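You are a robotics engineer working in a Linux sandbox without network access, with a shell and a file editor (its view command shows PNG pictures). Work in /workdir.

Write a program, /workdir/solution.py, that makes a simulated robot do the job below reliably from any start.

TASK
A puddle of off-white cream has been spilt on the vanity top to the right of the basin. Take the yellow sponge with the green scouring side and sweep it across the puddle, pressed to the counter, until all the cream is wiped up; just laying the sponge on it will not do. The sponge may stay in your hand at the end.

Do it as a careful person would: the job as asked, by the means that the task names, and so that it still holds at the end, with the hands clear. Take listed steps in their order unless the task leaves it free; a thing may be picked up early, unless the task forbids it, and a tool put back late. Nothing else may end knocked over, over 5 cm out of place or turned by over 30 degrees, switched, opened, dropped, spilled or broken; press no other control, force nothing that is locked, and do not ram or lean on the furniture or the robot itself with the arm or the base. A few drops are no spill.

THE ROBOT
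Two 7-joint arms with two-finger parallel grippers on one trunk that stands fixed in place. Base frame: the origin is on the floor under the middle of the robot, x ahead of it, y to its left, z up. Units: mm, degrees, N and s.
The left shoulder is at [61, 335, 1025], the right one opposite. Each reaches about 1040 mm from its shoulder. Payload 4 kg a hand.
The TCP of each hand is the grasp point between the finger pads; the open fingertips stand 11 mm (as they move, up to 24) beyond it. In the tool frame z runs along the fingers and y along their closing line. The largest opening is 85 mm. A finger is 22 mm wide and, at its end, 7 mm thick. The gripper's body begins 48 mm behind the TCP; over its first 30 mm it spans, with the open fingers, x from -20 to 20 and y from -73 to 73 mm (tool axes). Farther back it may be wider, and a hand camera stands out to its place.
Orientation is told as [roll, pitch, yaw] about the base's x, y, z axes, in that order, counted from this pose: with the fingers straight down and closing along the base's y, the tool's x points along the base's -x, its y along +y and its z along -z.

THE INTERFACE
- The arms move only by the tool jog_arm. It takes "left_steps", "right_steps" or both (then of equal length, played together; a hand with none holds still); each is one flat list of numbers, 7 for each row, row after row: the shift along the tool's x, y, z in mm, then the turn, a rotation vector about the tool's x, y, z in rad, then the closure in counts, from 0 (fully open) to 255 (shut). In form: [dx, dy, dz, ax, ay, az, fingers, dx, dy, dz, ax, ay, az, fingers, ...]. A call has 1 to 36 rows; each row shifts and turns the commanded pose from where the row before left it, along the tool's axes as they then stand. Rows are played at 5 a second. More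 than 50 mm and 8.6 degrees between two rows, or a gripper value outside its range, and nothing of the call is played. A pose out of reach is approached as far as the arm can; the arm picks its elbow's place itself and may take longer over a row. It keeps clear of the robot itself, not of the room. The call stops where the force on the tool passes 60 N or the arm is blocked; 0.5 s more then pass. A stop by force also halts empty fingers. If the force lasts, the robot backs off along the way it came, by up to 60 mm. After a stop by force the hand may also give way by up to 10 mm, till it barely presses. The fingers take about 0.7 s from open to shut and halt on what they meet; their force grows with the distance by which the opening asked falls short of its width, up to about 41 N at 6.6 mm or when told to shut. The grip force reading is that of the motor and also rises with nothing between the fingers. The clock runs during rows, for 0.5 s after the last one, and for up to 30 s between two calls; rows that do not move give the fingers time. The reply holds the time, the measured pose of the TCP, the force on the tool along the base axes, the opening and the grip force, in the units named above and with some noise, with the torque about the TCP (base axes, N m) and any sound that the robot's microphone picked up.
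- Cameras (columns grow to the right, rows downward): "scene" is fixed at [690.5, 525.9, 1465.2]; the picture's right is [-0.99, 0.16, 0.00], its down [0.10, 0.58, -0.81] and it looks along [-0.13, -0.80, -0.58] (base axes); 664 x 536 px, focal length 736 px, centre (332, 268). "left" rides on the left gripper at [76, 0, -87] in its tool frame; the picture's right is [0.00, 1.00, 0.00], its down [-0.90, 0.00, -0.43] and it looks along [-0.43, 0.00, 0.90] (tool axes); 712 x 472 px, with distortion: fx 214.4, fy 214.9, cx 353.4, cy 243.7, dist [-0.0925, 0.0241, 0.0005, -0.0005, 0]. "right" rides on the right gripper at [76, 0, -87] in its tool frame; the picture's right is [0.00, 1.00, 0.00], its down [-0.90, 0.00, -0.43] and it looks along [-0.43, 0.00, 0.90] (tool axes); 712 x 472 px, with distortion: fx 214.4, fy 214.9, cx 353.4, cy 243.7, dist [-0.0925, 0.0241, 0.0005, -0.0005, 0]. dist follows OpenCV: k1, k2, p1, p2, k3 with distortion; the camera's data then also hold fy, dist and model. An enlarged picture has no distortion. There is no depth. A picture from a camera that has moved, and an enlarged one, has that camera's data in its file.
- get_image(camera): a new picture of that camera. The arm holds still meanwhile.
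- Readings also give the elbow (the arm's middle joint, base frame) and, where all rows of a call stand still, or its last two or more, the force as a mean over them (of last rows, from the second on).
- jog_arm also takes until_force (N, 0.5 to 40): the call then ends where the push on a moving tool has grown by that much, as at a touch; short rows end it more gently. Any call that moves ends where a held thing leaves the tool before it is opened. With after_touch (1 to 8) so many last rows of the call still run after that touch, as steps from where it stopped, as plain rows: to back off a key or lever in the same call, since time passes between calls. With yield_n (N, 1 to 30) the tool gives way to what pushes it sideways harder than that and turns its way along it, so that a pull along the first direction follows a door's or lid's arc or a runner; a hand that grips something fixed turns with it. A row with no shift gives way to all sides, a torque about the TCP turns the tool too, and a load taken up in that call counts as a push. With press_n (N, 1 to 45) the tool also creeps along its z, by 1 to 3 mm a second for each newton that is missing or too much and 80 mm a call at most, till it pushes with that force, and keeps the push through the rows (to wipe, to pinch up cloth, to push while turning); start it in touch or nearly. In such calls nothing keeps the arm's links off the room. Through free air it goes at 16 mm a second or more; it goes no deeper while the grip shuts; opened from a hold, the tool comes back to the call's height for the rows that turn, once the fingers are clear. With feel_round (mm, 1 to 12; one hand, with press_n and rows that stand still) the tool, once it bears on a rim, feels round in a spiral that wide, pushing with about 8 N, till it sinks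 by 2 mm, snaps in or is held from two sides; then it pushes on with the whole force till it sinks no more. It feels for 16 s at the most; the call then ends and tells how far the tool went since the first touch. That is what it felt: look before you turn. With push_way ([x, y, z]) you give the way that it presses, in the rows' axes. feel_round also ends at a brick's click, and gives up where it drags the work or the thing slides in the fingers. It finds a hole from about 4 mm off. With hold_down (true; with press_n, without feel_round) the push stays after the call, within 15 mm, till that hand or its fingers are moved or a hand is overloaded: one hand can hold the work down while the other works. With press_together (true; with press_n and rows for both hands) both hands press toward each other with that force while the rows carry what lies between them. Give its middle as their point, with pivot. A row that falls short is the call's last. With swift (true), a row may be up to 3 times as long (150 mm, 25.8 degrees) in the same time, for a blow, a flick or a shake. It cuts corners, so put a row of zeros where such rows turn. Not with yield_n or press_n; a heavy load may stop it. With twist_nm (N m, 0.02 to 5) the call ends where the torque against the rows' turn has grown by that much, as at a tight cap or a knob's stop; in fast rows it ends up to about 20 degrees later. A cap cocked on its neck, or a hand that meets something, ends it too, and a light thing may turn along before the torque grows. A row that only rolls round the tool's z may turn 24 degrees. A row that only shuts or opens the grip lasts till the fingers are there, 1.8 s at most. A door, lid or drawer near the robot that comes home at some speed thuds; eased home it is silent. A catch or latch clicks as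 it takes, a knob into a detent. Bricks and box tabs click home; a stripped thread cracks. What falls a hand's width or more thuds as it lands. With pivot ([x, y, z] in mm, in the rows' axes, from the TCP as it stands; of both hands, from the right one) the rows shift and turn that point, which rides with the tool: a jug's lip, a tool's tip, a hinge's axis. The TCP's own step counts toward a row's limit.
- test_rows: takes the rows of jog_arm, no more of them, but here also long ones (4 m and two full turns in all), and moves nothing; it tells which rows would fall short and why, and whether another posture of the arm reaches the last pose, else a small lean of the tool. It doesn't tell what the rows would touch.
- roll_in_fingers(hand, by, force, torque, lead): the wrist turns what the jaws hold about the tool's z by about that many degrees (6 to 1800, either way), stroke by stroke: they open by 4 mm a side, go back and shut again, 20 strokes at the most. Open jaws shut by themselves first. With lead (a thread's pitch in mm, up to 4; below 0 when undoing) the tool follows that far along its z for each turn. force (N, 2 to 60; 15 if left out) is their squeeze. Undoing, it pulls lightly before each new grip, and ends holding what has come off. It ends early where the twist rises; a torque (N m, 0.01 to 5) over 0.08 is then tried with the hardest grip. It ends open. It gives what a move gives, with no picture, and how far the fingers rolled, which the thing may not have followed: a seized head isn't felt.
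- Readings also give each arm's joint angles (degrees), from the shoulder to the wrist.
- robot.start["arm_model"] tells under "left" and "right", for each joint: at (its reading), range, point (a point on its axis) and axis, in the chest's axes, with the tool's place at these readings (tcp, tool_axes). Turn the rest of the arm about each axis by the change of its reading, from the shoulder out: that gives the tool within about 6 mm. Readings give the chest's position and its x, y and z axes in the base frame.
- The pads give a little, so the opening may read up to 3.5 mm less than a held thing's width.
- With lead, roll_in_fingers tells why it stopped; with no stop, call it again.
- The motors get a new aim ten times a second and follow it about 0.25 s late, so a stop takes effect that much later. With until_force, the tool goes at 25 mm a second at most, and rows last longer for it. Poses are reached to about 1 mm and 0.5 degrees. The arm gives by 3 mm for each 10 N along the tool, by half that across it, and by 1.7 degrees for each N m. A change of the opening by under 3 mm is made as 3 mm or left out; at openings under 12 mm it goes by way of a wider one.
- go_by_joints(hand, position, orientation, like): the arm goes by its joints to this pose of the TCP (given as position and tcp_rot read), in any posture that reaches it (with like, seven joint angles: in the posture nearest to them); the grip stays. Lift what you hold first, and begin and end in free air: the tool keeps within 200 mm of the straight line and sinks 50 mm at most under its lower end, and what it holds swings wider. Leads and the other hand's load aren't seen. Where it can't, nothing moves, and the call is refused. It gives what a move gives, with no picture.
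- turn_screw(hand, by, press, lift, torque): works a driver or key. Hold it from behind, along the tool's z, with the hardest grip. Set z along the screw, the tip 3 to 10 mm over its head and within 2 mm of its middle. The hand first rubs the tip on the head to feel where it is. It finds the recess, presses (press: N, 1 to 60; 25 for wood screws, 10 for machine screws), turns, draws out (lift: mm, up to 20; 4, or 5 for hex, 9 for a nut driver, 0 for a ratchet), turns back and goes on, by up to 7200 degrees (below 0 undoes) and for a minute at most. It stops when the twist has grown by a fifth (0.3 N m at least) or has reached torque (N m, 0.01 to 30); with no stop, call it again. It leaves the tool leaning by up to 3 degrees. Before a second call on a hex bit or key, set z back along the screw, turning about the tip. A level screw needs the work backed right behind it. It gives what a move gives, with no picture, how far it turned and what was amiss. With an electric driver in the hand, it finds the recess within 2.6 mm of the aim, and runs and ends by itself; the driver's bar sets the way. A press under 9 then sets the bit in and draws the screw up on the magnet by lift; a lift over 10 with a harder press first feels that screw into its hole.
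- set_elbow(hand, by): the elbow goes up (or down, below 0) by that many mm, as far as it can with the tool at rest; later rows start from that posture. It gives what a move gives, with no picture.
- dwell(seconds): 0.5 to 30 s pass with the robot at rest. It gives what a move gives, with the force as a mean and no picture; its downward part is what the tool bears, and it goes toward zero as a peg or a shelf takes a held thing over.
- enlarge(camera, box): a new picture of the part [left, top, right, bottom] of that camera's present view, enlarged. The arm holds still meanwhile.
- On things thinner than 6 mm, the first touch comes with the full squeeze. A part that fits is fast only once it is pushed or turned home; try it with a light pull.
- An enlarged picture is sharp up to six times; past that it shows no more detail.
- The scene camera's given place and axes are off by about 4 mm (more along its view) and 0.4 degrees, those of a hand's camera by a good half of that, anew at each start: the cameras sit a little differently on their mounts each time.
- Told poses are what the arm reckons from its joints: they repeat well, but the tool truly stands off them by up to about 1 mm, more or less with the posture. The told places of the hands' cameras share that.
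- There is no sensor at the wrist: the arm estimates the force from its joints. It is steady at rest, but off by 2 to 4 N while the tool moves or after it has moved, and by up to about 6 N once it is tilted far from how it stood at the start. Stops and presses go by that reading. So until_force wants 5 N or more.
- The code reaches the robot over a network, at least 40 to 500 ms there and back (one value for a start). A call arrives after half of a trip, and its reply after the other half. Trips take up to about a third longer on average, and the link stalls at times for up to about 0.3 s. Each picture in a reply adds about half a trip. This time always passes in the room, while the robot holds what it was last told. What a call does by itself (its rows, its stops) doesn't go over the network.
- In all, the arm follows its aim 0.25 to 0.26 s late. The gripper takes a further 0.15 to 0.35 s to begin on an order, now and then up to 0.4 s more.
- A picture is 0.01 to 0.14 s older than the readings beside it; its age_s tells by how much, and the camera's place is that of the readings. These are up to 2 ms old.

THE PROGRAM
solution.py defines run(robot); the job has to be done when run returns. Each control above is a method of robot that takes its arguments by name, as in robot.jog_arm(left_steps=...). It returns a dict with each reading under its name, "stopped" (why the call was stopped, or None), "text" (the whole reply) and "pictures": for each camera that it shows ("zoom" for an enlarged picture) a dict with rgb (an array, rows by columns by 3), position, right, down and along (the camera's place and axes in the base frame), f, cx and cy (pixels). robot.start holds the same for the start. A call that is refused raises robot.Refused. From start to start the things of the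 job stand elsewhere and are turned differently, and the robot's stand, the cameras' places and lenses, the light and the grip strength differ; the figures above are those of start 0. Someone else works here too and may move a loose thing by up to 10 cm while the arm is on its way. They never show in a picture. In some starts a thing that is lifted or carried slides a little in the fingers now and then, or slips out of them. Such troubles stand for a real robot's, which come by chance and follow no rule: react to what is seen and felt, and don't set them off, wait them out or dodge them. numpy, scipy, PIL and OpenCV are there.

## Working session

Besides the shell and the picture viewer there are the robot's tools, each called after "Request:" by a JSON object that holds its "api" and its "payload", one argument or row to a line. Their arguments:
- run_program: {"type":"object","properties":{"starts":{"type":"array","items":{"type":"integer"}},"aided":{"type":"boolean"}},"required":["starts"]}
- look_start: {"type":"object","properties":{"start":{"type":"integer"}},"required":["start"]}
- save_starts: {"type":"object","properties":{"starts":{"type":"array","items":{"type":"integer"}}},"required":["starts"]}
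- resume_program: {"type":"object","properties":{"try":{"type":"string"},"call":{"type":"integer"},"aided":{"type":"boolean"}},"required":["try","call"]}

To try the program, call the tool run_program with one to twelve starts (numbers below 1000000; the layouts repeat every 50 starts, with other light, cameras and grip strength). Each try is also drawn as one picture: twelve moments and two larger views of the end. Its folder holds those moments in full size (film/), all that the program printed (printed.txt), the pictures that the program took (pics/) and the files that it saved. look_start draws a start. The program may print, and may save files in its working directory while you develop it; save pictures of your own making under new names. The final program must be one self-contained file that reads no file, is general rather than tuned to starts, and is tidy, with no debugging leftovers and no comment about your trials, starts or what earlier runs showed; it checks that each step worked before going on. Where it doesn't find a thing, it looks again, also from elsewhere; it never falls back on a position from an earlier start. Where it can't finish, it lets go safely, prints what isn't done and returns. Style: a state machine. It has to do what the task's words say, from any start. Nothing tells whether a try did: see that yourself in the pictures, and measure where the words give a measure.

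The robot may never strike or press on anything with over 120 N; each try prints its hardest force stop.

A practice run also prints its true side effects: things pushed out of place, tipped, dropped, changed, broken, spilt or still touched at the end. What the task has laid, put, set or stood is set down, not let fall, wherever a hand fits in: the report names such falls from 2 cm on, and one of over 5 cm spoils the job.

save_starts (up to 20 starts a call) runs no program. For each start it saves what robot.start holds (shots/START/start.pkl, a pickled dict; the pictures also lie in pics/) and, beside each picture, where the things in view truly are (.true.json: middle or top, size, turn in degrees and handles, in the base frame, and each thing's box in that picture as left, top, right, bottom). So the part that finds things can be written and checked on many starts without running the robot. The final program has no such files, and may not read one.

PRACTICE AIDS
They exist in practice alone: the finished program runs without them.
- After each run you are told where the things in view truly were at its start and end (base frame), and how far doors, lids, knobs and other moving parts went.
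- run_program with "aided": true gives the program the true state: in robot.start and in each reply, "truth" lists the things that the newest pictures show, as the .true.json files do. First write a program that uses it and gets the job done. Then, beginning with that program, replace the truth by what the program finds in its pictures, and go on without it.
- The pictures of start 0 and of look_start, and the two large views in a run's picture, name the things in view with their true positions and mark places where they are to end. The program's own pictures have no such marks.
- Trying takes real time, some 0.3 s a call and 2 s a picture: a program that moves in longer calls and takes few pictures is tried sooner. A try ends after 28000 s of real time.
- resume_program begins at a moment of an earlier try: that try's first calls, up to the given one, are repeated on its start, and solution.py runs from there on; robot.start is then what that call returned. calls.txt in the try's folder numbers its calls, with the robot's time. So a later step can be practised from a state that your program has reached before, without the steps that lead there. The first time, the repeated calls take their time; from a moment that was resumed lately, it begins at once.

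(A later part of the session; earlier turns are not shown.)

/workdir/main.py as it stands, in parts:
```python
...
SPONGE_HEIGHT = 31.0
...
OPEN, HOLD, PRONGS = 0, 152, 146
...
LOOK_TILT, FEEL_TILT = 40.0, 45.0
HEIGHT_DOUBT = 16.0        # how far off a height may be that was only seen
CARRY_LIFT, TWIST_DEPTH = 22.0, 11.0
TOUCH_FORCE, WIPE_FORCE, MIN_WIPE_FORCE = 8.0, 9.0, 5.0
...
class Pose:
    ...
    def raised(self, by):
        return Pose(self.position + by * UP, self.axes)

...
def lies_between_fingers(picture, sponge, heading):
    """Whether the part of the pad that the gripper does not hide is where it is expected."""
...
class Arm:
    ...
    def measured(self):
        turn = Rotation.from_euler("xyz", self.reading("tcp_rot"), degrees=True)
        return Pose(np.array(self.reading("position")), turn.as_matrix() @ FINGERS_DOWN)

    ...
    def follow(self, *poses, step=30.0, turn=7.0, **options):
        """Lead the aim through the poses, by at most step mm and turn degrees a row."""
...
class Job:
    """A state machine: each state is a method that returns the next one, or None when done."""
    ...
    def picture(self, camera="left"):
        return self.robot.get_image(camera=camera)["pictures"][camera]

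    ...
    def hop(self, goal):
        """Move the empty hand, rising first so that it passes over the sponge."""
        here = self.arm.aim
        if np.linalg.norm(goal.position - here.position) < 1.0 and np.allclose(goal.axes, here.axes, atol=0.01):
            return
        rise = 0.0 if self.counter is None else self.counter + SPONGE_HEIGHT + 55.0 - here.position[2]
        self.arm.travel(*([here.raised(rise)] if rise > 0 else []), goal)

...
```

```bash
cd /workdir && sed -n 331,760p main.py
```

```text
    def travel(self, *poses, **pace):
        """Go through free air and make sure of having arrived."""
        goal = poses[-1]
        for _ in range(3):
            if not self.follow(*poses, **pace):
                raise Unfinished(f"the {self.side} arm was stopped ({self.reply['stopped']})")
            here = self.measured()
            swing = Rotation.from_matrix(here.axes.T @ goal.axes).magnitude()
            if np.linalg.norm(here.position - goal.position) < 4.0 and np.degrees(swing) < 2.0:
                return
            self.reply = self.robot.dwell(seconds=0.5)
            self.aim, poses = self.measured(), (goal,)
        raise Unfinished(f"the {self.side} arm does not get to where it has to be")

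    def set_fingers(self, closure):
        self.closure = closure
        self.play([np.zeros(6)] * 4)


# ---------------------------------------------------------------- the job

@dataclass
class Grasp:
    pose: Pose
    heading: float
    tilt: float


class Job:
    """A state machine: each state is a method that returns the next one, or None when done."""

    def __init__(self, robot):
        self.robot = robot
        self.arm = Arm(robot, "left")
        self.counter = None     # height of the counter: first as seen, then as felt
        self.counter_felt = False
        self.sponge = None      # where the sponge was seen last
        self.grasp = None       # how it is to be taken, or is held
        self.puddle = None      # outline of the puddle as it was found
        self.cream = None       # places that still have to be wiped
        self.holding = False
        self.visits = {}

    def run(self):
        limits = {self.feel_counter: 3, self.approach: 24, self.turn_sponge: 8, self.inspect: 5}
        state = self.make_room
        try:
            while state:
                self.visits[state] = self.visits.get(state, 0) + 1
                if self.visits[state] > limits.get(state, 12):
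                    raise Unfinished(f"too many attempts to {state.__name__.replace('_', ' ')}")
                state = state()
            print("Done: the cream is wiped up and the sponge lies on the counter.")
        except (Unfinished, self.robot.Refused) as reason:
            self.withdraw()
            print(f"Not done: the cream has not been seen to be all wiped up, since {reason}.")

    # ---- states

    def make_room(self):
        """Park the right hand before its shoulder, and turn the left hand's camera forward."""
        idle = Arm(self.robot, "right")
        parked = idle.shoulder + [320.0, 0.0, 135.0]
        if not idle.follow(Pose.leaning(parked[:2], parked[2], 160.0, 0.0)):
            raise Unfinished(f"the right arm was stopped ({idle.reply['stopped']})")
        lookout = self.lookouts()[0]
        halfway = (self.arm.aim.position + lookout.position) / 2
        self.arm.travel(Pose.leaning(halfway[:2], halfway[2], -100.0, 10.0), lookout)
        return self.locate_sponge

    def locate_sponge(self):
        for camera in self.overviews():
            self.sponge = self.see_sponge(camera)
            if self.sponge:
                if self.counter_felt:
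                    return self.approach
                self.counter = self.sponge.top - SPONGE_HEIGHT
                return self.locate_cream
        raise Unfinished("the sponge is not to be found lying green side up")

    def locate_cream(self):
        """Pick the puddle out in an overview, then confirm and outline it from close by."""
        for camera in self.overviews():
            rough = CounterMap(self.picture(camera), self.sponge.middle, self.counter, 400.0, 2.0).puddle()
            if rough is None:
                continue
            for view in self.close_views(middle_of(rough), also_scene=True):
                self.puddle = self.cream = view.puddle()
                if self.puddle is not None:
                    return self.feel_counter
        raise Unfinished("no puddle is to be found")

    def feel_counter(self):
        """Touch the bare counter beside the puddle, on the side away from the sponge, for its exact height."""
        middle = middle_of(self.puddle)
        heading = self.arm.heading_to(middle)
        aside = (radius_of(self.puddle) + 35.0) * way(heading + 90)
        place = max(middle + aside, middle - aside, key=lambda side: np.linalg.norm(side - self.sponge.middle))
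        ahead, below = fingertip_offset(FEEL_TILT)
        touching = Pose.leaning(place - ahead * way(heading), self.counter + below, heading, FEEL_TILT)
        self.arm.closure = HOLD
        self.hop(touching.raised(SPONGE_HEIGHT + HEIGHT_DOUBT))
        if self.arm.follow(touching.raised(HEIGHT_DOUBT), step=6.0, until_force=TOUCH_FORCE):
            touched = not self.arm.follow(touching.raised(-HEIGHT_DOUBT - 6.0), step=2.0, until_force=TOUCH_FORCE)
            height = self.arm.measured().position[2] - below
            if touched and abs(height - self.counter) < HEIGHT_DOUBT:
                self.counter, self.counter_felt = height, True
        self.arm.follow(touching.raised(SPONGE_HEIGHT + HEIGHT_DOUBT), step=12.0)
        self.arm.closure = OPEN
        return self.approach if self.counter_felt else self.locate_sponge

    def approach(self):
        """Hover by the sponge and look at it afresh, until it is where the plan has it."""
        self.grasp = self.plan_grasp()
        if self.grasp:
            self.hop(self.grasp.pose.raised(20.0).backed(65.0))
        else:
            heading = self.arm.heading_to(self.sponge.middle)
            self.hop(Pose.leaning(self.sponge.middle - 65.0 * way(heading), self.sponge.top + 70.0, heading, 50.0))
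        seen = self.see_sponge()
        if seen is None:
            return self.locate_sponge
        in_place = seen.is_near(self.sponge, 15.0, 6.0)
        self.sponge = seen
        if not in_place:
            return self.approach
        planned, self.grasp = self.grasp, self.plan_grasp()
        if self.grasp is None:
            return self.turn_sponge
        return self.take_sponge if planned and abs(planned.heading - self.grasp.heading) < 25.0 else self.approach

    def turn_sponge(self):
        """Set two fingertips on the pad and twist the sponge till its length points at the shoulder."""
        arc, turn = self.plan_twist()
        self.arm.closure = PRONGS
        self.arm.travel(arc[0].raised(20.0))
        if self.arm.follow(arc[0].raised(-TWIST_DEPTH), step=6.0, until_force=15.0):
            self.arm.follow(*(pose.raised(-TWIST_DEPTH) for pose in arc[1:]), turn=3.0)
            self.sponge = Sponge(self.sponge.middle, self.sponge.top, self.sponge.angle + turn)
        self.arm.follow(self.arm.aim.raised(45.0), step=10.0)
        self.arm.set_fingers(OPEN)
        return self.approach

    def take_sponge(self):
        pose = self.grasp.pose
        self.arm.travel(pose.raised(28.0), step=15.0)
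        if self.arm.follow(pose, step=6.0, until_force=12.0) and lies_between_fingers(self.picture(), self.sponge, self.grasp.heading):
            self.arm.set_fingers(HOLD)
            self.holding = True
            self.arm.follow(pose.raised(CARRY_LIFT), step=6.0)
            if self.grips_sponge():
                return self.wipe
        self.release()
        return self.approach

    def wipe(self):
        """Sweep the pressed sponge broadside over the cream, lane by lane."""
        strokes = self.plan_strokes()
        start = strokes[0][0]
        self.arm.follow(start.raised(CARRY_LIFT), step=20.0, turn=5.0)
        if not self.grips_sponge():
            self.release()
            return self.locate_sponge
        self.arm.follow(start.raised(0.6 * CARRY_LIFT), step=5.0)
        unloaded = self.arm.upward_force()
        depth = 4.0
        for begin, end in strokes:
            depth = self.press(begin, depth, unloaded)
            if depth is None or not self.arm.follow(end.raised(-depth), step=10.0) or not self.grips_sponge():
                self.release()
                return self.locate_sponge
        self.release()
        return self.inspect

    def inspect(self):
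        """Look over the swept area from two sides; what one view suspects counts unless the other clears it."""
        low, high = self.puddle.min(axis=0), self.puddle.max(axis=0)
        first, second = self.close_views(middle_of(self.puddle))
        swept = np.all((first.places > low - SWEPT_MARGIN) & (first.places < high + SWEPT_MARGIN), axis=-1)
        soiled = (first.soiled() & ~second.spotless()) | (second.soiled() & ~first.spotless())
        patches = blobs(swept & soiled, 5 / first.cell ** 2)
        if not patches:
            return None
        # The sponge's size covers the rest of the way, so the strokes need not stray toward other things.
        self.cream = np.clip(first.places[np.any(patches, axis=0)], low - 12.0, high + 12.0)
        return self.locate_sponge

    # ---- looking

    def picture(self, camera="left"):
        return self.robot.get_image(camera=camera)["pictures"][camera]

    def enlarged(self, camera, whole, place, z, radius):
        """An enlarged picture of a round piece of what the camera's whole picture shows."""
        rim = np.array([[*(place + radius * way(angle)), z] for angle in range(0, 360, 30)])
        pixels = np.clip(to_pixels(whole, rim), 0, whole["rgb"].shape[1::-1])
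        box = [int(value) for value in (*pixels.min(axis=0), *pixels.max(axis=0))]
        return self.robot.enlarge(camera=camera, box=box)["pictures"]["zoom"]

    def see_sponge(self, camera="left"):
        whole = self.picture(camera)
        rough = find_sponge(whole, self.counter)
        return rough and find_sponge(self.enlarged(camera, whole, rough.middle, rough.top, 80.0), self.counter)

    def lookouts(self):
        x, y, z = self.arm.shoulder
        return [Pose.leaning([x + ahead, y + aside], z + 95.0, heading, LOOK_TILT)
                for ahead, aside, heading in ((450.0, -270.0, -12.0), (430.0, -120.0, -25.0), (420.0, -380.0, -15.0))]

    def overviews(self):
        """Cameras that overlook the work place, from one viewpoint after another."""
        for lookout in self.lookouts():
            self.hop(lookout)
            yield from ("left", "scene")

    def close_views(self, place, also_scene=False):
        """Maps of the counter round a place, from two sides, since glare may hide a part."""
        for swing in (10.0, -22.0):
            heading = self.arm.heading_to(place) + swing
            self.hop(Pose.leaning(place - 130.0 * way(heading), self.counter + 135.0, heading, LOOK_TILT))
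            yield self.counter_map(place, "left")
        if also_scene:
            yield self.counter_map(place, "scene")

    def counter_map(self, place, camera):
        """A fine map round a place. The exposure varies, so a washed-out picture is taken again."""
        whole, pictures = self.picture(camera), []
        while len(pictures) < 6 and all(washed_out(picture) > 0.12 for picture in pictures):
            pictures.append(self.enlarged(camera, whole, place, self.counter, 115.0))
        return CounterMap(min(pictures, key=washed_out), place, self.counter, 140.0, 0.7)

    def grips_sponge(self):
        return self.arm.reading("finger_force") > HOLD_FORCE

    # ---- planning

    def plan_grasp(self):
        """The least strained grasp across the sponge's width that the arm reaches, or None."""
        sponge = self.sponge
        outward = self.arm.heading_to(sponge.middle)
        lengthwise = outward + fold(sponge.angle - outward)
        toward_outward = np.sign(outward - lengthwise)
        for skew, tilt, short in GRASPS:
            heading = lengthwise + toward_outward * min(skew, abs(outward - lengthwise))
            z = self.counter + GRIP_CLEARANCE + fingertip_offset(tilt)[1]
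            pose = Pose.leaning(sponge.middle - short * way(lengthwise), z, heading, tilt)
            if self.arm.reaches(pose.raised(28.0)) and self.arm.reaches(pose.raised(20.0).backed(65.0)):
                return Grasp(pose, heading, tilt)
        return None

    def plan_twist(self):
        """Poses along the widest useful twist, with the fingertips just on the pad, and its angle."""
        sponge = self.sponge
        outward = self.arm.heading_to(sponge.middle)
        for tilt, short in TWISTS:
            ahead, below = fingertip_offset(tilt)
            pivot, z = sponge.middle - short * way(outward), self.counter + SPONGE_HEIGHT + below
            poses = {swing: Pose.leaning(pivot - ahead * way(outward + swing), z, outward + swing, tilt)
                     for swing in range(-33, 34)}
            span = max((swing for swing, pose in poses.items() if self.arm.reaches(pose)), default=0)
            if span >= 10:
                half = int(np.clip(round(fold(outward - sponge.angle) / 2), -span, span))
                return [poses[round(swing)] for swing in np.linspace(-half, half, 9)], 2 * half
        raise Unfinished("the sponge lies out of reach")

    def plan_strokes(self):
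        """Pairs of poses, with the sponge just resting: from bare counter over the cream to bare counter.

        The last stroke ends to the right, away from the basin, where the sponge is left.
        """
        heading = self.arm.heading_to(middle_of(self.puddle)) / 2
        ahead, leftward = way(heading), way(heading + 90)
        near, far = np.min(self.cream @ ahead), np.max(self.cream @ ahead)
        spread = max((far - near) / 2 - LANE_INSET, 8.0)
        offsets = np.linspace(spread, -spread, int(2 * spread / LANE_SPACING) + 2)
        lanes = [0.0, *(offset for offset in offsets if abs(offset) > 4.0), 0.0]

        extent = np.vstack([self.puddle, self.cream]) @ leftward
        margin = PAD_WIDTH / 2 + RUN_UP
        ends = [extent.min() - margin, extent.max() + margin]
        side = int(self.sponge.middle @ leftward > np.mean(ends))
        if (side + len(lanes)) % 2:
            lanes.append(0.0)
        behind = (self.sponge.middle - self.grasp.pose.position[:2]) @ way(self.grasp.heading)

        def pose(lane, across):
            place = ((near + far) / 2 + lane - behind) * ahead + across * leftward
            return Pose.leaning(place, self.grasp.pose.position[2], heading, self.grasp.tilt)

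        strokes = []
        for number, lane in enumerate(lanes, 1):
            run_out = 35.0 if number == len(lanes) else 0.0
            strokes.append((pose(lane, ends[side]), pose(lane, ends[1 - side] - run_out)))
            side = 1 - side
        if not all(self.arm.reaches(end) for stroke in strokes for end in stroke):
            raise Unfinished("the cream lies out of reach")
        return strokes

    # ---- moving

    def hop(self, goal):
        """Move the empty hand, rising first so that it passes over the sponge."""
        here = self.arm.aim
        if np.linalg.norm(goal.position - here.position) < 1.0 and np.allclose(goal.axes, here.axes, atol=0.01):
            return
        rise = 0.0 if self.counter is None else self.counter + SPONGE_HEIGHT + 55.0 - here.position[2]
        self.arm.travel(*([here.raised(rise)] if rise > 0 else []), goal)

    def press(self, resting, depth, unloaded):
        """Aim ever deeper under the resting pose till the sponge is pressed down.

        Returns that depth, or None if the fingers would meet the counter first.
        """
        lowest = self.counter + MIN_CLEARANCE + fingertip_offset(self.grasp.tilt)[1]
        while self.arm.follow(resting.raised(-depth), step=8.0):
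            push = self.arm.upward_force() - unloaded
            if push >= WIPE_FORCE:
                return depth
            if self.arm.measured().position[2] < lowest + 1.0 or depth > 26.0:
                return depth if push >= MIN_WIPE_FORCE else None
            depth += np.clip(WIPE_FORCE - push, 2.0, 5.0)
        return None

    def release(self):
        """Bring a held sponge to rest on the counter, open the fingers and lift them clear."""
        if self.holding:
            self.arm.follow(self.arm.aim.raised(self.grasp.pose.position[2] - self.arm.aim.position[2]), step=5.0)
        self.arm.set_fingers(OPEN)
        self.holding = False
        self.arm.follow(self.arm.aim.raised(35.0), self.arm.aim.raised(45.0).backed(25.0), step=12.0)

    def withdraw(self):
        try:
            self.release()
        except self.robot.Refused as reason:
            print(f"The hand could not be withdrawn: {reason}.")


def run(robot):
    Job(robot).run()
```

```bash
cd /workdir && ls runs | tail -8; d=$(ls -d runs/013_start14*); ls $d $d/pics | head -60; head -30 $d/dev.txt; cat dev_tail.py; cat dev_short.py
```

```text
012_start3
012_start4
012_start5
012_start6
012_start9
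013_start13
013_start14
013_start15
runs/013_start14:
calls.txt
dev.txt
film
film.png
pics
printed.txt
solution.py

runs/013_start14/pics:
000_left.json
000_left.png
000_right.json
000_right.png
000_scene.json
000_scene.png
004_left.json
004_left.png
005_zoom.json
005_zoom.png
006_left.json
006_left.png
008_left.json
008_left.png
009_zoom.json
009_zoom.png
017_left.json
017_left.png
018_zoom.json
018_zoom.png
028_left.json
028_left.png
029_zoom.json
029_zoom.png
038_left.json
038_left.png
039_zoom.json
039_zoom.png
042_left.json
042_left.png
072_left.json
072_left.png
073_zoom.json
073_zoom.png
075_left.json
075_left.png
076_zoom.json
076_zoom.png
STATE make_room
   r t2.4 n8 aim[ 381.  -335.5 1159.8] at[381.0, -335.1, 1159.9] [0.0, 0.1, -20.1] F[-0.5, -1.2, -1.0] op85.1 ff0.1 j[-12.   2. -11.  84.   0.  94. 161.] e[  68. -337. 1445.]  
   l t8.3 n26 aim[ 509.4   65.1 1119.8] at[509.6, 65.6, 1119.8] [-0.2, 39.7, 167.8] F[-1.1, -0.6, -0.9] op85.1 ff0.0 j[ 40.   5.  -1. 101.  28.  42. -44.] e[  92.  310. 1444.]  
  -> None counter None grasp None cream None
STATE locate_sponge
  -> [930.5  85.5] 925.1 -77.1 counter 894.1 grasp None cream None
STATE locate_cream
   l t11.3 n8 aim[ 692.9  146.  1029.1] at[693.2, 146.4, 1028.9] [0.2, 39.8, 175.1] F[-2.9, 0.7, 0.8] op85.1 ff0.2 j[ 22.  26.   2.  90.  20.  27. -31.] e[ 232.  267. 1403.]  
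  -> [930.5  85.5] 925.1 -77.1 counter 894.1 grasp None cream [788.2  93.5] [863.8 181. ]
STATE feel_counter
   l t13.7 n6 aim[838.2 216.9 964.8] at[839.1, 217.8, 965.0] [0.2, 45.1, 165.6] F[-2.4, -0.5, 0.4] op34.0 ff0.0 j[ -4.  45. -18.  73.  17.  18.  -3.] e[ 357.  356. 1322.]  
   l t15.6 n6 aim[838.2 216.9 933.8] at[838.2, 217.2, 933.3] [0.1, 45.1, 165.6] F[-2.9, 0.8, 0.2] op34.0 ff0.1 j[ -3.  47. -16.  76.  17.  14.  -4.] e[ 367.  351. 1312.]  
   l t20.5 n20 aim[838.3 217.4 903.8] at[838.3, 217.4, 903.8] [0.0, 45.5, 165.6] F[-2.4, 1.4, 1.4] op34.0 ff0.4 j[ -2.  49. -14.  78.  17.   9.  -4.] e[ 377.  347. 1300.] stopped in row 20 (left hand): the force on the tool changed by as much as was asked; the commanded pose now lies on the row's line, as far along as the tool got 
   l t22.3 n6 aim[838.2 216.9 964.8] at[838.7, 216.1, 964.9] [0.1, 44.6, 165.7] F[-3.1, -1.7, -1.5] op34.0 ff0.0 j[ -3.  45. -18.  73.  16.  19.  -3.] e[ 357.  353. 1322.]  
  -> [930.5  85.5] 925.1 -77.1 counter 880.1 grasp None cream [788.2  93.5] [863.8 181. ]
STATE approach
   l t24.1 n6 aim[868.  103.4 995.1] at[868.4, 102.6, 993.8] [-0.4, 49.3, 163.5] F[-2.1, -0.6, -1.9] op84.7 ff0.0 j[ 11.  48. -10.  63.  17.  20. -11.] e[ 369.  275. 1306.]  
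  -> [943.8  84.7] 913.3 -77.3 counter 880.1 grasp None cream [788.2  93.5] [863.8 181. ]
STATE turn_sponge
   l t26.4 n3 aim[925.9  93.3 951.9] at[926.1, 92.9, 950.8] [0.5, 59.7, 150.5] F[-1.1, 0.1, 1.6] op35.9 ff0.1 j[ -5.  64. -37.  56.  22.  10.  14.] e[ 434.  368. 1213.]  
   l t28.3 n6 aim[925.9  93.3 920.9] at[926.3, 92.6, 925.5] [0.1, 60.2, 150.2] F[-2.4, -0.3, 5.8] op35.9 ff0.7 j[ -5.  66. -36.  57.  22.   7.  15.] e[ 441.  368. 1200.]  
   l t32.0 n15 aim[924.   86.8 920.9] at[924.9, 86.4, 925.6] [-0.4, 60.3, 177.5] F[-2.6, -0.8, 5.2] op35.9 ff0.2 j[ 34.  63.  32.  60.  -9.   5. -23.] e[ 374.  123. 1214.]  
   l t33.8 n5 aim[924.   86.8 965.9] at[923.8, 86.2, 964.0] [-0.6, 59.8, 177.6] F[-1.8, -1.7, 1.0] op35.9 ff0.0 j[ 34.  60.  32.  58.  -9.  10. -22.] e[ 366.  130. 1234.]  
   l t36.1 n4 aim[924.   86.8 965.9] at[923.8, 86.0, 964.3] [-0.5, 59.8, 177.7] F[-1.8, -1.7, 1.0] op85.1 ff0.1 j[ 34.  60.  32.  58.  -9.  10. -22.] e[ 365.  130. 1234.]  
  -> [943.8  84.7] 913.3 -49.3 counter 880.1 grasp None cream [788.2  93.5] [863.8 181. ]
STATE approach
   l t37.5 n4 aim[881.2 102.4 983.3] at[881.5, 100.8, 981.8] [-0.3, 49.5, 163.9] F[-3.8, -1.2, -0.1] op85.1 ff0.0 j[16. 50.  1. 61. -3. 20.  3.] e[ 372.  246. 1294.]  
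  -> [942.3  87.3] 913.4 -53.5 counter 880.1 grasp None cream [788.2  93.5] [863.8 181. ]
STATE turn_sponge
   l t39.7 n3 aim[924.5  96.  951.9] at[924.6, 95.4, 950.2] [-0.2, 59.5, 149.1] F[-0.4, -1.0, 0.3] op36.5 ff0.0 j[ -4.  63. -32.  56.   2.  10.  32.] e[ 432.  360. 1220.]  

# ---- dev logging
np.set_printoptions(precision=1, suppress=True)
def _log(*a):
    with open('dev.txt', 'a') as f: print(*a, file=f)
def _wrap():
    play = Arm.play
    def p(self, rows, **o):
        ok = play(self, rows, **o); r = self.reading
        _log(f"   {self.side[0]} t{self.reply['t']} n{len(rows)} aim{self.aim.position} at{r('position')} {r('tcp_rot')} F{r('ft_force')} op{r('opening')} ff{r('finger_force')} j{np.round(r('joint angles'))} e{np.round(r('elbow'))}", self.reply['stopped'] or '', [l for l in self.reply['text'].split('\n') if ':' not in l or 'sound' in l or 'short' in l] or '')
        return ok
    Arm.play = p
    for n in ('make_room','locate_sponge','locate_cream','feel_counter','approach','turn_sponge','take_sponge','wipe','inspect'):
        def w(f, n=n):
            def g(self):
                _log('STATE', n); nxt = f(self)
                s = self.sponge
                _log('  ->', s and f"{s.middle} {s.top:.1f} {fold(s.angle):.1f}", 'counter', self.counter and round(self.counter,1), 'grasp', self.grasp and (round(self.grasp.heading), self.grasp.tilt), 'cream', None if self.cream is None else f"{self.cream.min(0)} {self.cream.max(0)}")
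                return nxt
            g.__name__ = n; return g
        setattr(Job, n, w(getattr(Job, n)))
_wrap()

_r0 = Job.run
def _r1(self):
    global REACH_RESERVE
    REACH_RESERVE = RES[round(self.robot.start['right_position'][0], 1)]; print('RESERVE', REACH_RESERVE); _r0(self)
Job.run = _r1
```

View /workdir/runs/013_start14/pics/005_zoom.png

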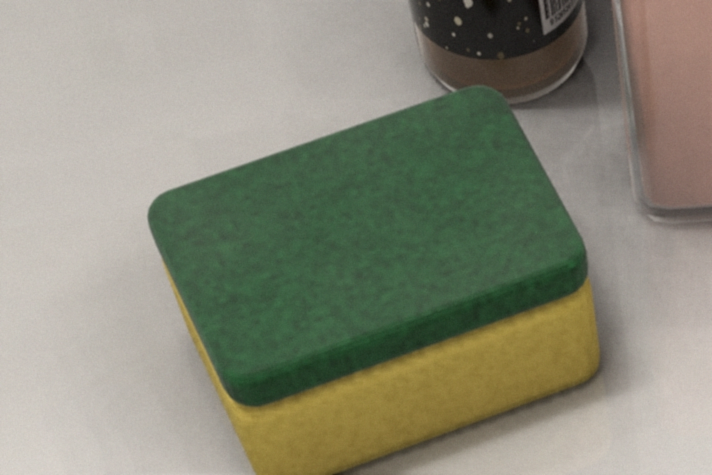

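View /workdir/runs/013_start14/pics/004_left.png

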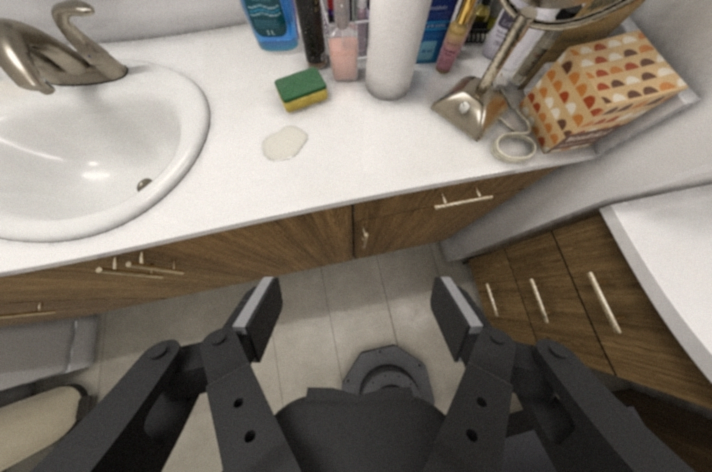

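```bash
cd /workdir && cat util.py; for d in runs/0{08,09,10,11,12,13}_start*; do if [ -f $d/dev.txt ]; then a=$(grep -m1 -A1 'STATE locate_sponge' $d/dev.txt | tail -1 | sed 's/grasp.*//'); b=$(grep -A8 'STATE feel_counter' $d/dev.txt | grep -m1 -- '->' | sed 's/.*counter //; s/ grasp.*//'); echo "$d $a felt $b"; fi; done
```

```text
import pickle, json, numpy as np, cv2
def load(i): return pickle.load(open(f'shots/{i}/start.pkl','rb'))
def truth(i):
    d={}
    for c in ('scene','left','right'):
        for t in json.load(open(f'shots/{i}/pics/000_{c}.true.json'))['things']: d[t['name']]=t
    return d
def project(p,P):
    d=np.asarray(P,float)-np.asarray(p['position'])
    x=d@np.asarray(p['right']);y=d@np.asarray(p['down']);z=d@np.asarray(p['along'])
    z=np.where(z<1,np.nan,z)
    x=x/z;y=y/z
    if p.get('dist') is not None:
        k1,k2,p1,p2,k3=p['dist'];r=x*x+y*y;g=1+k1*r+k2*r*r+k3*r**3
        x,y=x*g+2*p1*x*y+p2*(r+2*x*x),y*g+p1*(r+2*y*y)+2*p2*x*y
    return np.stack([p['f']*x+p['cx'],p.get('fy',p['f'])*y+p['cy']],-1)
def top(p,z,x0=600,x1=1050,y0=-400,y1=350,s=1.0):
    X,Y=np.meshgrid(np.arange(x1,x0,-s),np.arange(y1,y0,-s),indexing='ij')
    uv=np.nan_to_num(project(p,np.stack([X,Y,np.full_like(X,z,dtype=float)],-1)),nan=-9).astype(np.float32)
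    return cv2.remap(p['rgb'],uv[...,0]-.5,uv[...,1]-.5,cv2.INTER_LINEAR)
def sheet(run,names,cols=3,out='m0.png',w=712,h=536):
    ims=[]
    for n in names:
        im=pickle.load(open(f'runs/{run}/{n}.pkl','rb'))['rgb'];o=np.zeros((h,w,3),np.uint8);im=im[:h,:w];o[:im.shape[0],:im.shape[1]]=im
        cv2.putText(o,n,(5,20),0,.7,(255,0,0),2);ims.append(o)
    grid(ims,cols,out)
def grid(ims,cols,out='m0.png',scale=1):
    ims=list(ims)
    while len(ims)%cols: ims.append(ims[0]*0)
    im=np.vstack([np.hstack(ims[i:i+cols]) for i in range(0,len(ims),cols)])
    if scale!=1: im=cv2.resize(im,None,fx=scale,fy=scale,interpolation=cv2.INTER_AREA)
    cv2.imwrite(out,im[...,::-1])
def enh(im,g=4):
    m=np.median(im.reshape(-1,3)[im.reshape(-1,3).sum(1)>250],0);return np.clip((im-m)*g+150,0,255).astype(np.uint8)
import glob,os,re
from PIL import Image
def pic(path):
    p=json.load(open(path[:-4]+'.json'));p['rgb']=np.array(Image.open(path).convert('RGB'));return p
runs/009_start20   -> [736.1 -52. ] 905.1 48.6 counter 874.1  felt 879.9
runs/009_start22   -> [727.1 -22.5] 918.8 85.1 counter 887.8  felt 880.0
runs/010_start1   -> [745.7 -52.2] 914.9 -86.3 counter 883.9  felt 880.5
runs/010_start10   -> [743.9  45.9] 910.3 1.7 counter 879.3  felt 880.4
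runs/010_start11   -> [679.8 -15.9] 908.3 -23.3 counter 877.3  felt 880.3
runs/010_start16   -> [804.8 -34.8] 913.1 -5.8 counter 882.1  felt 880.1
runs/010_start17   -> [635.3 -56.3] 908.4 13.4 counter 877.4  felt 881.0
runs/010_start18   -> [748.9  -8.5] 913.3 -67.2 counter 882.3  felt 879.5
runs/010_start3   -> [626.5 -53.3] 908.4 7.7 counter 877.4  felt 880.4
runs/010_start4   -> [673.3 -97.8] 909.9 -36.8 counter 878.9  felt 879.8
runs/010_start5   -> [790.2 -75.5] 913.4 -7.8 counter 882.4  felt 880.9
runs/010_start6   -> [717.8 -92.7] 913.8 -53.8 counter 882.8  felt 879.8
runs/010_start8   -> [874.9  -9.8] 915.6 0.5 counter 884.6  felt 880.5
runs/010_start9   -> [671.4  61.3] 915.1 -6.3 counter 884.1  felt 880.4
runs/011_start100079   -> [ 685.4 -121.5] 911.2 -7.8 counter 880.2  felt 880.3
runs/011_start1021   -> [689.2 -63.9] 912.4 -19.6 counter 881.4  felt 879.5
runs/011_start119   -> [701.  -68.9] 912.3 -81.2 counter 881.3  felt 880.6
runs/011_start127   -> [667.5 -27. ] 910.1 -73.1 counter 879.1  felt 880.2
runs/011_start283   -> [736.6 -59.4] 916.3 -81.1 counter 885.3  felt 880.4
runs/011_start376   -> [664.1  23.4] 916.9 -39.1 counter 885.9  felt 880.6
runs/011_start4428   -> [630.8   1.3] 911.8 80.1 counter 880.8  felt 880.7
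runs/011_start523   -> [627.4 -16.9] 912.7 -89.4 counter 881.7  felt 880.4
runs/011_start55534   -> [641.6 -65.3] 910.3 3.1 counter 879.3  felt 880.1
runs/011_start7024   -> [696.3  -8. ] 912.8 88.9 counter 881.8  felt 881.4
runs/011_start712   -> [624.4 238.4] 913.1 34.4 counter 882.1  felt 881.6
runs/011_start90025   -> [652.5 -44. ] 914.4 -0.7 counter 883.4  felt 880.8
runs/012_start0   -> [749.9 -98.1] 915.5 -6.5 counter 884.5  felt 880.3
runs/012_start1   -> [745.7 -52.2] 915.1 -86.3 counter 884.1  felt 880.4
runs/012_start10   -> [743.5  45.9] 910.1 1.7 counter 879.1  felt 880.6
runs/012_start11   -> [679.7 -16.1] 908.3 -23.3 counter 877.3  felt 880.3
runs/012_start16   -> [804.8 -34.8] 913.1 -5.8 counter 882.1  felt 880.1
runs/012_start17   -> [635.3 -56.3] 908.4 13.4 counter 877.4  felt 881.1
runs/012_start3   -> [626.3 -53.3] 908.6 7.6 counter 877.6  felt 880.4
runs/012_start4   -> [673.4 -97.8] 909.9 -36.8 counter 878.9  felt 879.7
runs/012_start5   -> [790.2 -75.5] 913.4 -7.8 counter 882.4  felt 880.9
runs/012_start6   -> [717.8 -92.6] 914.0 -53.8 counter 883.0  felt 879.5
runs/012_start9   -> [671.4  61.3] 915.1 -6.3 counter 884.1  felt 880.5
runs/013_start13   -> [860.4 -22.5] 914.9 -83.4 counter 883.9  felt 880.4
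runs/013_start14   -> [930.5  85.5] 925.1 -77.1 counter 894.1  felt 880.1
runs/013_start15   -> [942.6  27. ] 912.9 -52.7 counter 881.9  felt 879.9
```

```bash
cd /workdir && python3 - <<'E'
import glob,re,numpy as np
v=[]
for f in sorted(glob.glob('runs/0[01]*_start*/dev.txt')):
    if int(f[5:8])<9: continue
    st=None;prev=None
    for l in open(f):
        if l.startswith('STATE'): st=l.split()[1]
        m=re.match(r'\s+-> \[.*?\] ([\d.]+) \S+ counter ([\d.]+)',l)
        if m and st=='approach': v.append((float(m[1])-31-float(m[2]),f))
a=np.array([x[0] for x in v]);print(len(a),a.mean(),a.std(),np.sort(a)[:6],np.sort(a)[-6:])
E
cat shots/14/pics/000_scene.true.json 2>/dev/null | head -50; ls shots
```

```text
62 0.3661290322580744 2.4972852065203663 [-5.9 -5.5 -3.3 -3.1 -3.1 -2.8] [3.7 3.9 3.9 4.  5.5 6.6]
{"time_s": 0.0, "things": [{"name": "sponge", "centre": [944.0, 86.0, 896.0], "corners": [[983.0, 49.0, 883.0], [963.0, 136.0, 883.0], [905.0, 123.0, 883.0], [924.0, 36.0, 897.0]], "top_z": 912.0, "box": [134, 340, 187, 402]}, {"name": "makeup mirror head", "centre": [838.0, -258.0, 1173.0], "handles": [[800.0, -201.0, 1082.0]], "moves": "turns", "axis": [0.83, 0.56, 0.0], "pivot": [838.0, -258.0, 1173.0], "now": 37.0, "shut_open": [-20.0, 200.0], "box": [138, 41, 270, 178]}, {"name": "mirror cord", "centre": [741.0, -317.0, 887.0], "corners": [[878.0, -347.0, 888.0], [722.0, -262.0, 883.0], [695.0, -321.0, 893.0], [878.0, -347.0, 888.0]], "top_z": 896.0, "box": [199, 209, 291, 240]}, {"name": "night light", "centre": [679.0, -482.0, 1218.0], "size": [44.0, 104.0, 36.0], "yaw": 180.0, "tilt": 90, "foot_top_z": [1166.0, 1270.0], "box": [271, 6, 295, 62]}, {"name": "mirror light knob", "centre": [809.0, -215.0, 918.0], "handles": [[808.0, -214.0, 919.0]], "moves":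 "turns", "axis": [0.39, -0.58, -0.71], "pivot": [813.0, -220.0, 911.0], "now": 0.0, "shut_open": [0.0, 90.0], "box": [230, 236, 240, 247]}]}0
1
10
11
12
13
14
15
16
17
18
19
2
20
21
22
23
24
25
26
27
28
29
3
30
31
32
33
34
4
5
6
7
8
9
```

```bash
cd /workdir && cp main.py main_v3.py && python3 - <<'E'
s=open('main.py').read()
old=s[s.index("        self.hop(touching.raised(SPONGE_HEIGHT + HEIGHT_DOUBT))\n"):s.index("        self.arm.closure = OPEN\n        return self.approach if self.counter_felt")]
new='''        clear = touching.raised(SPONGE_HEIGHT + SEEN_TOO_LOW)
        self.hop(clear)
        # A touch in the first stretch is too high to be the counter.
        if self.arm.follow(touching.raised(SEEN_TOO_LOW), step=6.0, until_force=TOUCH_FORCE):
            if not self.arm.follow(touching.raised(-SEEN_TOO_HIGH), step=2.0, until_force=TOUCH_FORCE):
                self.counter, self.counter_felt = self.arm.measured().position[2] - below, True
        self.arm.follow(clear, step=12.0)
'''
s=s.replace(old,new)
s=s.replace("HEIGHT_DOUBT = 16.0        # how far off a height may be that was only seen\n",
 "SEEN_TOO_LOW, SEEN_TOO_HIGH = 16.0, 40.0   # how far off the counter's height may be before it is felt\n")
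old='''        if self.arm.follow(pose, step=6.0, until_force=12.0) and lies_between_fingers(self.picture(), self.sponge, self.grasp.heading):
'''
new='''        lowered = self.arm.follow(pose, step=6.0, until_force=12.0)
        if lowered and lies_between_fingers(self.picture(), self.sponge, self.grasp.heading):
'''
assert old in s
s=s.replace(old,new)
open('main.py','w').write(s)
E
grep -n HEIGHT_DOUBT main.py; awk 'length>120{print FILENAME": "FNR": "length}' main.py; python3 -m pyflakes main.py 2>&1 | head; for c in $(grep -oE '\b[A-Z][A-Z_]{2,}\b' main.py | sort -u); do n=$(grep -cw $c main.py); [ $n -lt 2 ] && echo "single: $c"; done; cat main.py dev_tail.py > solution.py; python3 -c "import solution"
```

```text
python3.13: No module named pyflakes
single: INTER_LINEAR
single: TERM_CRITERIA_COUNT
```

```bash
cd /workdir && cat > dev_high.py <<'E'

_lc = Job.locate_cream
def locate_cream(self):
    nxt = _lc(self)
    if abs(self.robot.start['right_position'][0]*10) % 2 < 1:
        self.counter += 15.0; print('height raised by 15')
    return nxt
Job.locate_cream = locate_cream
E
cat main.py dev_tail.py dev_high.py > solution.py; python3 -c "import solution"
```

```text
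(no output)
```

Request:
{"api": "run_program", "payload": {
  "starts": [14,64,65,63,80,81]
}}

```text
start 14: the program ran to its end; ended at 93 s after 52 calls; force stops 0; side effects: none; picture: runs/014_start14/film.png
truly, at the start (base frame, mm): sponge middle [944.0, 86.0, 896.0]; makeup mirror head middle [838.0, -258.0, 1173.0], turned to 37.0 degrees (shut -20.0, open 200.0); mirror cord middle [741.0, -317.0, 887.0]; night light middle [679.0, -482.0, 1218.0], turned 180.0 degrees; mirror light knob middle [809.0, -215.0, 918.0], turned to 0.0 degrees (shut 0.0, open 90.0)
truly, at the end (base frame, mm): sponge middle [812.0, 14.0, 896.0]; night light middle [679.0, -482.0, 1218.0], turned 180.0 degrees; pink lotion spray button middle [988.0, -14.0, 1006.0], slid to -0.0 (shut 0.0, open 5.0); pink lotion cap middle [988.0, -14.0, 998.0], turned -96.0 degrees; pink lotion bottle middle [988.0, -14.0, 937.0], turned -96.0 degrees; black body mist spray button middle [1043.0, 40.0, 1068.0], slid to -0.0 (shut 0.0, open 5.0); black body mist cap middle [1043.0, 40.0, 1062.0], turned -102.0 degrees; black body mist bottle middle [1043.0, 40.0, 968.0], turned -102.0 degrees; paper towel roll middle [935.0, -100.0, 1021.0], turned 110.0 degrees; mouthwash bottle middle [1128.0, 119.0, 1009.0], turned -104.0 degrees; brow gel cap middle [1072.0, -15.0, 975.0], turned -90.0 degrees; brow gel bottle middle [1072.0, -15.0, 927.0], turned -90.0 degrees; mouthwash cap middle [1128.0, 119.0, 1128.0], turned -104.0 degrees; roll-on perfume cap middle [1055.0, -67.0, 983.0], turned -90.0 degrees; roll-on perfume bottle middle [1055.0, -67.0, 929.0], turned -90.0 degrees; mirror light knob middle [809.0, -215.0, 918.0], turned to 0.0 degrees (shut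 0.0, open 90.0)
truly, parts that move: makeup mirror head turns from -20 (shut) to 200 (open) degrees: 37 at the start, 37 to 37 on the way, 37 at the end; mirror light knob turns from 0 (shut) to 90 (open) degrees: 0 at the start, 0 to 0 on the way, 0 at the end; pink lotion spray button slides from 0 (shut) to 5 (open) mm: -0 at the start, -0 to -0 on the way, -0 at the end; black body mist spray button slides from 0 (shut) to 5 (open) mm: -0 at the start, -0 to -0 on the way, -0 at the end; hair mist spray button slides from 0 (shut) to 5 (open) mm: -0 at the start, -0 to -0 on the way, -0 at the end
height raised by 15
Done: the cream is wiped up and the sponge lies on the counter.

start 64: the program ran to its end; ended at 106 s after 57 calls; force stops 0; side effects: none; picture: runs/014_start64/film.png
truly, at the start (base frame, mm): sponge middle [944.0, 86.0, 896.0]; mirror cord middle [741.0, -317.0, 887.0]; mirror light knob middle [809.0, -215.0, 918.0], turned to 0.0 degrees (shut 0.0, open 90.0); makeup mirror head middle [838.0, -258.0, 1173.0], turned to 37.0 degrees (shut -20.0, open 200.0)
truly, at the end (base frame, mm): sponge middle [811.0, 16.0, 896.0]; pink lotion spray button middle [988.0, -14.0, 1006.0], slid to -0.0 (shut 0.0, open 5.0); pink lotion cap middle [988.0, -14.0, 998.0], turned -96.0 degrees; pink lotion bottle middle [988.0, -14.0, 937.0], turned -96.0 degrees; black body mist bottle middle [1043.0, 40.0, 968.0], turned -102.0 degrees; black body mist cap middle [1043.0, 40.0, 1062.0], turned -102.0 degrees; paper towel roll middle [935.0, -100.0, 1021.0], turned 110.0 degrees; mouthwash bottle middle [1128.0, 119.0, 1009.0], turned -104.0 degrees; brow gel bottle middle [1072.0, -15.0, 927.0], turned -90.0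 degrees; mouthwash cap middle [1128.0, 119.0, 1128.0], turned -104.0 degrees; roll-on perfume bottle middle [1055.0, -67.0, 929.0], turned -90.0 degrees; mirror light knob middle [809.0, -215.0, 918.0], turned to 0.0 degrees (shut 0.0, open 90.0)
truly, parts that move: mirror light knob turns from 0 (shut) to 90 (open) degrees: 0 at the start, 0 to 0 on the way, 0 at the end; makeup mirror head turns from -20 (shut) to 200 (open) degrees: 37 at the start, 37 to 37 on the way, 37 at the end; pink lotion spray button slides from 0 (shut) to 5 (open) mm: -0 at the start, -0 to -0 on the way, -0 at the end; cold tap lever turns from 0 (shut) to 75 (open) degrees: 0 at the start, 0 to 0 on the way, 0 at the end; hair mist spray button slides from 0 (shut) to 5 (open) mm: -0 at the start, -0 to -0 on the way, -0 at the end; right vanity drawer slides from 0 (shut) to 360 (open) mm: 0 at the start, 0 to 0 on the way, 0 at the end
height raised by 15
Done: the cream is wiped up and the sponge lies on the counter.

start 65: the program ran to its end; ended at 75 s after 46 calls; force stops 0; side effects: none; picture: runs/014_start65/film.png
truly, at the start (base frame, mm): sponge middle [948.0, 24.0, 896.0]
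truly, at the end (base frame, mm): sponge middle [811.0, -85.0, 896.0]; pink lotion spray button middle [988.0, -114.0, 1006.0], slid to -0.0 (shut 0.0, open 5.0); pink lotion cap middle [988.0, -114.0, 998.0], turned -96.0 degrees; pink lotion bottle middle [988.0, -114.0, 937.0], turned -96.0 degrees; black body mist cap middle [1043.0, -60.0, 1062.0], turned -102.0 degrees; black body mist bottle middle [1043.0, -60.0, 968.0], turned -102.0 degrees; paper towel roll middle [935.0, -200.0, 1021.0], turned 110.0 degrees; night light middle [679.0, -582.0, 1218.0], turned 180.0 degrees; mouthwash bottle middle [1128.0, 19.0, 1009.0], turned -104.0 degrees; brow gel cap middle [1072.0, -115.0, 975.0], turned -90.0 degrees; brow gel bottle middle [1072.0, -115.0, 927.0], turned -90.0 degrees; roll-on perfume bottle middle [1055.0, -167.0, 929.0], turned -90.0 degrees; purple body mist bottle middle [1138.0, -63.0, 957.0], turned -60.0 degrees
truly, parts that move: pink lotion spray button slides from 0 (shut) to 5 (open) mm: -0 at the start, -0 to -0 on the way, -0 at the end; mirror light knob turns from 0 (shut) to 90 (open) degrees: 0 at the start, 0 to 0 on the way, 0 at the end; eye wash box flap turns from 0 (shut) to 160 (open) degrees: -0 at the start, -0 to -0 on the way, -0 at the end; right vanity drawer slides from 0 (shut) to 360 (open) mm: 0 at the start, 0 to 0 on the way, 0 at the end; cold tap lever turns from 0 (shut) to 75 (open) degrees: 0 at the start, 0 to 0 on the way, 0 at the end; hair mist spray button slides from 0 (shut) to 5 (open) mm: -0 at the start, -0 to -0 on the way, -0 at the end
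Done: the cream is wiped up and the sponge lies on the counter.

start 63: the program ran to its end; ended at 90 s after 52 calls; force stops 0; side effects: none; picture: runs/014_start63/film.png
truly, at the start (base frame, mm): sponge middle [864.0, -25.0, 896.0]; makeup mirror head middle [838.0, -308.0, 1173.0], turned to 37.0 degrees (shut -20.0, open 200.0); mirror cord middle [741.0, -367.0, 887.0]; night light middle [679.0, -532.0, 1218.0], turned 180.0 degrees; mirror light knob middle [809.0, -265.0, 918.0], turned to 0.0 degrees (shut 0.0, open 90.0)
truly, at the end (base frame, mm): sponge middle [812.0, -36.0, 896.0]; pink lotion spray button middle [988.0, -64.0, 1006.0], slid to -0.0 (shut 0.0, open 5.0); pink lotion cap middle [988.0, -64.0, 998.0], turned -96.0 degrees; night light middle [679.0, -532.0, 1218.0], turned 180.0 degrees; pink lotion bottle middle [988.0, -64.0, 937.0], turned -96.0 degrees; black body mist bottle middle [1043.0, -10.0, 968.0], turned -102.0 degrees; paper towel roll middle [935.0, -150.0, 1021.0], turned 110.0 degrees; mouthwash bottle middle [1128.0, 69.0, 1009.0], turned -104.0 degrees; brow gel bottle middle [1072.0, -65.0, 927.0], turned -90.0 degrees; roll-on perfume bottle middle [1055.0, -117.0, 929.0], turned -90.0 degrees
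truly, parts that move: makeup mirror head turns from -20 (shut) to 200 (open) degrees: 37 at the start, 37 to 37 on the way, 37 at the end; mirror light knob turns from 0 (shut) to 90 (open) degrees: 0 at the start, 0 to 0 on the way, 0 at the end; pink lotion spray button slides from 0 (shut) to 5 (open) mm: -0 at the start, -0 to -0 on the way, -0 at the end; cold tap lever turns from 0 (shut) to 75 (open) degrees: 0 at the start, 0 to 0 on the way, 0 at the end; hair mist spray button slides from 0 (shut) to 5 (open) mm: -0 at the start, -0 to -0 on the way, -0 at the end; right vanity drawer slides from 0 (shut) to 360 (open) mm: 0 at the start, 0 to 0 on the way, 0 at the end; hot tap lever turns from 0 (shut) to 75 (open) degrees: 0 at the start, 0 to 0 on the way, 0 at the end; right basin door turns from 0 (shut) to 100 (open) degrees: 0 at the start, 0 to 0 on the way, 0 at the end
Done: the cream is wiped up and the sponge lies on the counter.

start 80: the program ran to its end; ended at 87 s after 52 calls; force stops 0; side effects: none; picture: runs/014_start80/film.png
truly, at the start (base frame, mm): sponge middle [711.0, -96.0, 896.0]
truly, at the end (base frame, mm): sponge middle [759.0, -81.0, 896.0]; night light switch middle [634.0, -561.0, 1178.0], slid to 0.0 (shut 0.0, open 10.0); pink lotion spray button middle [938.0, -114.0, 1006.0], slid to -0.0 (shut 0.0, open 5.0); pink lotion cap middle [938.0, -114.0, 998.0], turned -96.0 degrees; night light middle [629.0, -582.0, 1218.0], turned 180.0 degrees; pink lotion bottle middle [938.0, -114.0, 937.0], turned -96.0 degrees; black body mist cap middle [993.0, -60.0, 1062.0], turned -102.0 degrees; black body mist bottle middle [993.0, -60.0, 968.0], turned -102.0 degrees; paper towel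 roll middle [885.0, -200.0, 1021.0], turned 110.0 degrees; mouthwash bottle middle [1078.0, 19.0, 1009.0], turned -104.0 degrees; makeup mirror head middle [788.0, -358.0, 1173.0], turned to 37.0 degrees (shut -20.0, open 200.0); mirror cord middle [691.0, -417.0, 887.0]; brow gel bottle middle [1022.0, -115.0, 927.0], turned -90.0 degrees; roll-on perfume bottle middle [1005.0, -167.0, 929.0], turned -90.0 degrees; tissue box middle [716.0, -530.0, 936.0], turned -90.0 degrees; purple body mist bottle middle [1088.0, -63.0, 957.0], turned -60.0 degrees
truly, parts that move: night light switch slides from 0 (shut) to 10 (open) mm: 0 at the start, 0 to 0 on the way, 0 at the end; makeup mirror head turns from -20 (shut) to 200 (open) degrees: 37 at the start, 37 to 37 on the way, 37 at the end; mirror light knob turns from 0 (shut) to 90 (open) degrees: 0 at the start, 0 to 0 on the way, 0 at the end; pink lotion spray button slides from 0 (shut) to 5 (open) mm: -0 at the start, -0 to -0 on the way, -0 at the end; cold tap lever turns from 0 (shut) to 75 (open) degrees: 0 at the start, 0 to 0 on the way, 0 at the end; right vanity drawer slides from 0 (shut) to 360 (open) mm: 0 at the start, 0 to 0 on the way, 0 at the end
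height raised by 15
Done: the cream is wiped up and the sponge lies on the counter.

start 81: the program ran to its end; ended at 84 s after 43 calls; force stops 0; side effects: none; picture: runs/014_start81/film.png
truly, at the start (base frame, mm): sponge middle [620.0, -112.0, 896.0]; makeup mirror head middle [738.0, -358.0, 1173.0], turned to 37.0 degrees (shut -20.0, open 200.0)
truly, at the end (base frame, mm): sponge middle [710.0, -83.0, 896.0]; night light middle [579.0, -582.0, 1218.0], turned 180.0 degrees; pink lotion cap middle [888.0, -114.0, 998.0], turned -96.0 degrees; makeup mirror head middle [738.0, -358.0, 1173.0], turned to 37.0 degrees (shut -20.0, open 200.0); pink lotion bottle middle [888.0, -114.0, 937.0], turned -96.0 degrees; black body mist bottle middle [943.0, -60.0, 968.0], turned -102.0 degrees; paper towel roll middle [835.0, -200.0, 1021.0], turned 110.0 degrees; mirror cord middle [641.0, -417.0, 887.0]; mouthwash bottle middle [1028.0, 19.0, 1009.0], turned -104.0 degrees; mirror light knob middle [709.0, -315.0, 918.0], turned to 0.0 degrees (shut 0.0, open 90.0); tissue box middle [666.0, -530.0, 936.0], turned -90.0 degrees; brow gel bottle middle [972.0, -115.0, 927.0], turned -90.0 degrees; makeup mirror middle [738.0, -358.0, 1030.0], turned -146.0 degrees; roll-on perfume bottle middle [955.0, -167.0, 929.0], turned -90.0 degrees; purple body mist bottle middle [1038.0, -63.0, 957.0], turned -60.0 degrees
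truly, parts that move: makeup mirror head turns from -20 (shut) to 200 (open) degrees: 37 at the start, 37 to 37 on the way, 37 at the end; night light switch slides from 0 (shut) to 10 (open) mm: 0 at the start, 0 to 0 on the way, 0 at the end; mirror light knob turns from 0 (shut) to 90 (open) degrees: 0 at the start, 0 to 0 on the way, 0 at the end; pink lotion spray button slides from 0 (shut) to 5 (open) mm: -0 at the start, -0 to -0 on the way, -0 at the end; cold tap lever turns from 0 (shut) to 75 (open) degrees: 0 at the start, 0 to 0 on the way, 0 at the end; right vanity drawer slides from 0 (shut) to 360 (open) mm: 0 at the start, 0 to 0 on the way, 0 at the end
height raised by 15
Done: the cream is wiped up and the sponge lies on the counter.
```

```bash
cd /workdir && python3 summ.py 014; for d in runs/014_start*; do grep -A8 'STATE feel_counter' $d/dev.txt | grep -m1 -- '->' | sed 's/.*counter //; s/ grasp.*//'; done; cat chk.py; python3 chk.py 014
```

```text
014_start14 SCFaTaGWI minz 911.9 ff 5.1 elbow 1118.0 j3 -60.0 33.0 ['[941.3  83. ] 913.5 -17.9 counter 880.1 grasp (-18, 45) '] 
014_start63 SCFaTaGWI minz 910.2 ff 5.4 elbow 1174.0 j3 -49.0 56.0 ['[860.7 -18.4] 911.8 -28.5 counter 879.8 grasp (-29, 45) '] 
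014_start64 SCFaaTaGWI minz 910.5 ff 5.2 elbow 1132.0 j3 -49.0 46.0 ['[945.5  80.9] 911.8 -17.2 counter 880.2 grasp (-17, 45) '] 
014_start65 SCFaGWI minz 908.9 ff 5.8 elbow 1130.0 j3 -49.0 40.0 ['[948.4  23.5] 918.3 -52.6 counter 880.4 grasp (-41, 55) '] 
014_start80 SCFaTaGWI minz 911.9 ff 4.7 elbow 1133.0 j3 -83.0 50.0 ['[714.5 -93.9] 911.5 -12.8 counter 880.5 grasp (-13, 45) '] 
014_start81 SCFaGWI minz 912.4 ff 5.3 elbow 1126.0 j3 -76.0 25.0 ['[ 621.  -112.9] 913.8 70.4 counter 880.5 grasp (-110, 45) '] 
880.1
879.8
880.2
880.4
880.5
880.5
import sys; from util import *
pat=sys.argv[1]; rows=[]
for d in sorted(glob.glob(f'runs/{pat}_start*'),key=lambda d:(d.split('_')[0],int(d.split('start')[1]))):
    zs=[pic(f) for f in sorted(glob.glob(d+'/pics/*_zoom.png'))]
    # close views of the puddle: camera about 250 mm over the counter
    zs=[z for z in zs if 1105<z['position'][2]<1160 and z['along'][2]<-0.95]
    if len(zs)<3: print(d,'few views');continue
    z=zs[0];c=np.array(z['position'][:2])+130*np.array(z['along'][:2])/np.hypot(*z['along'][:2])
    ims=[enh(top(p,880,c[0]-125,c[0]+125,c[1]-125,c[1]+125,.8)[:312,:312],4) for p in (zs[0],zs[-2],zs[-1])]
    im=np.hstack(ims).copy();cv2.putText(im,d[5:],(5,20),0,.6,(255,0,0),2);rows.append(im)
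grid(rows,2)
```

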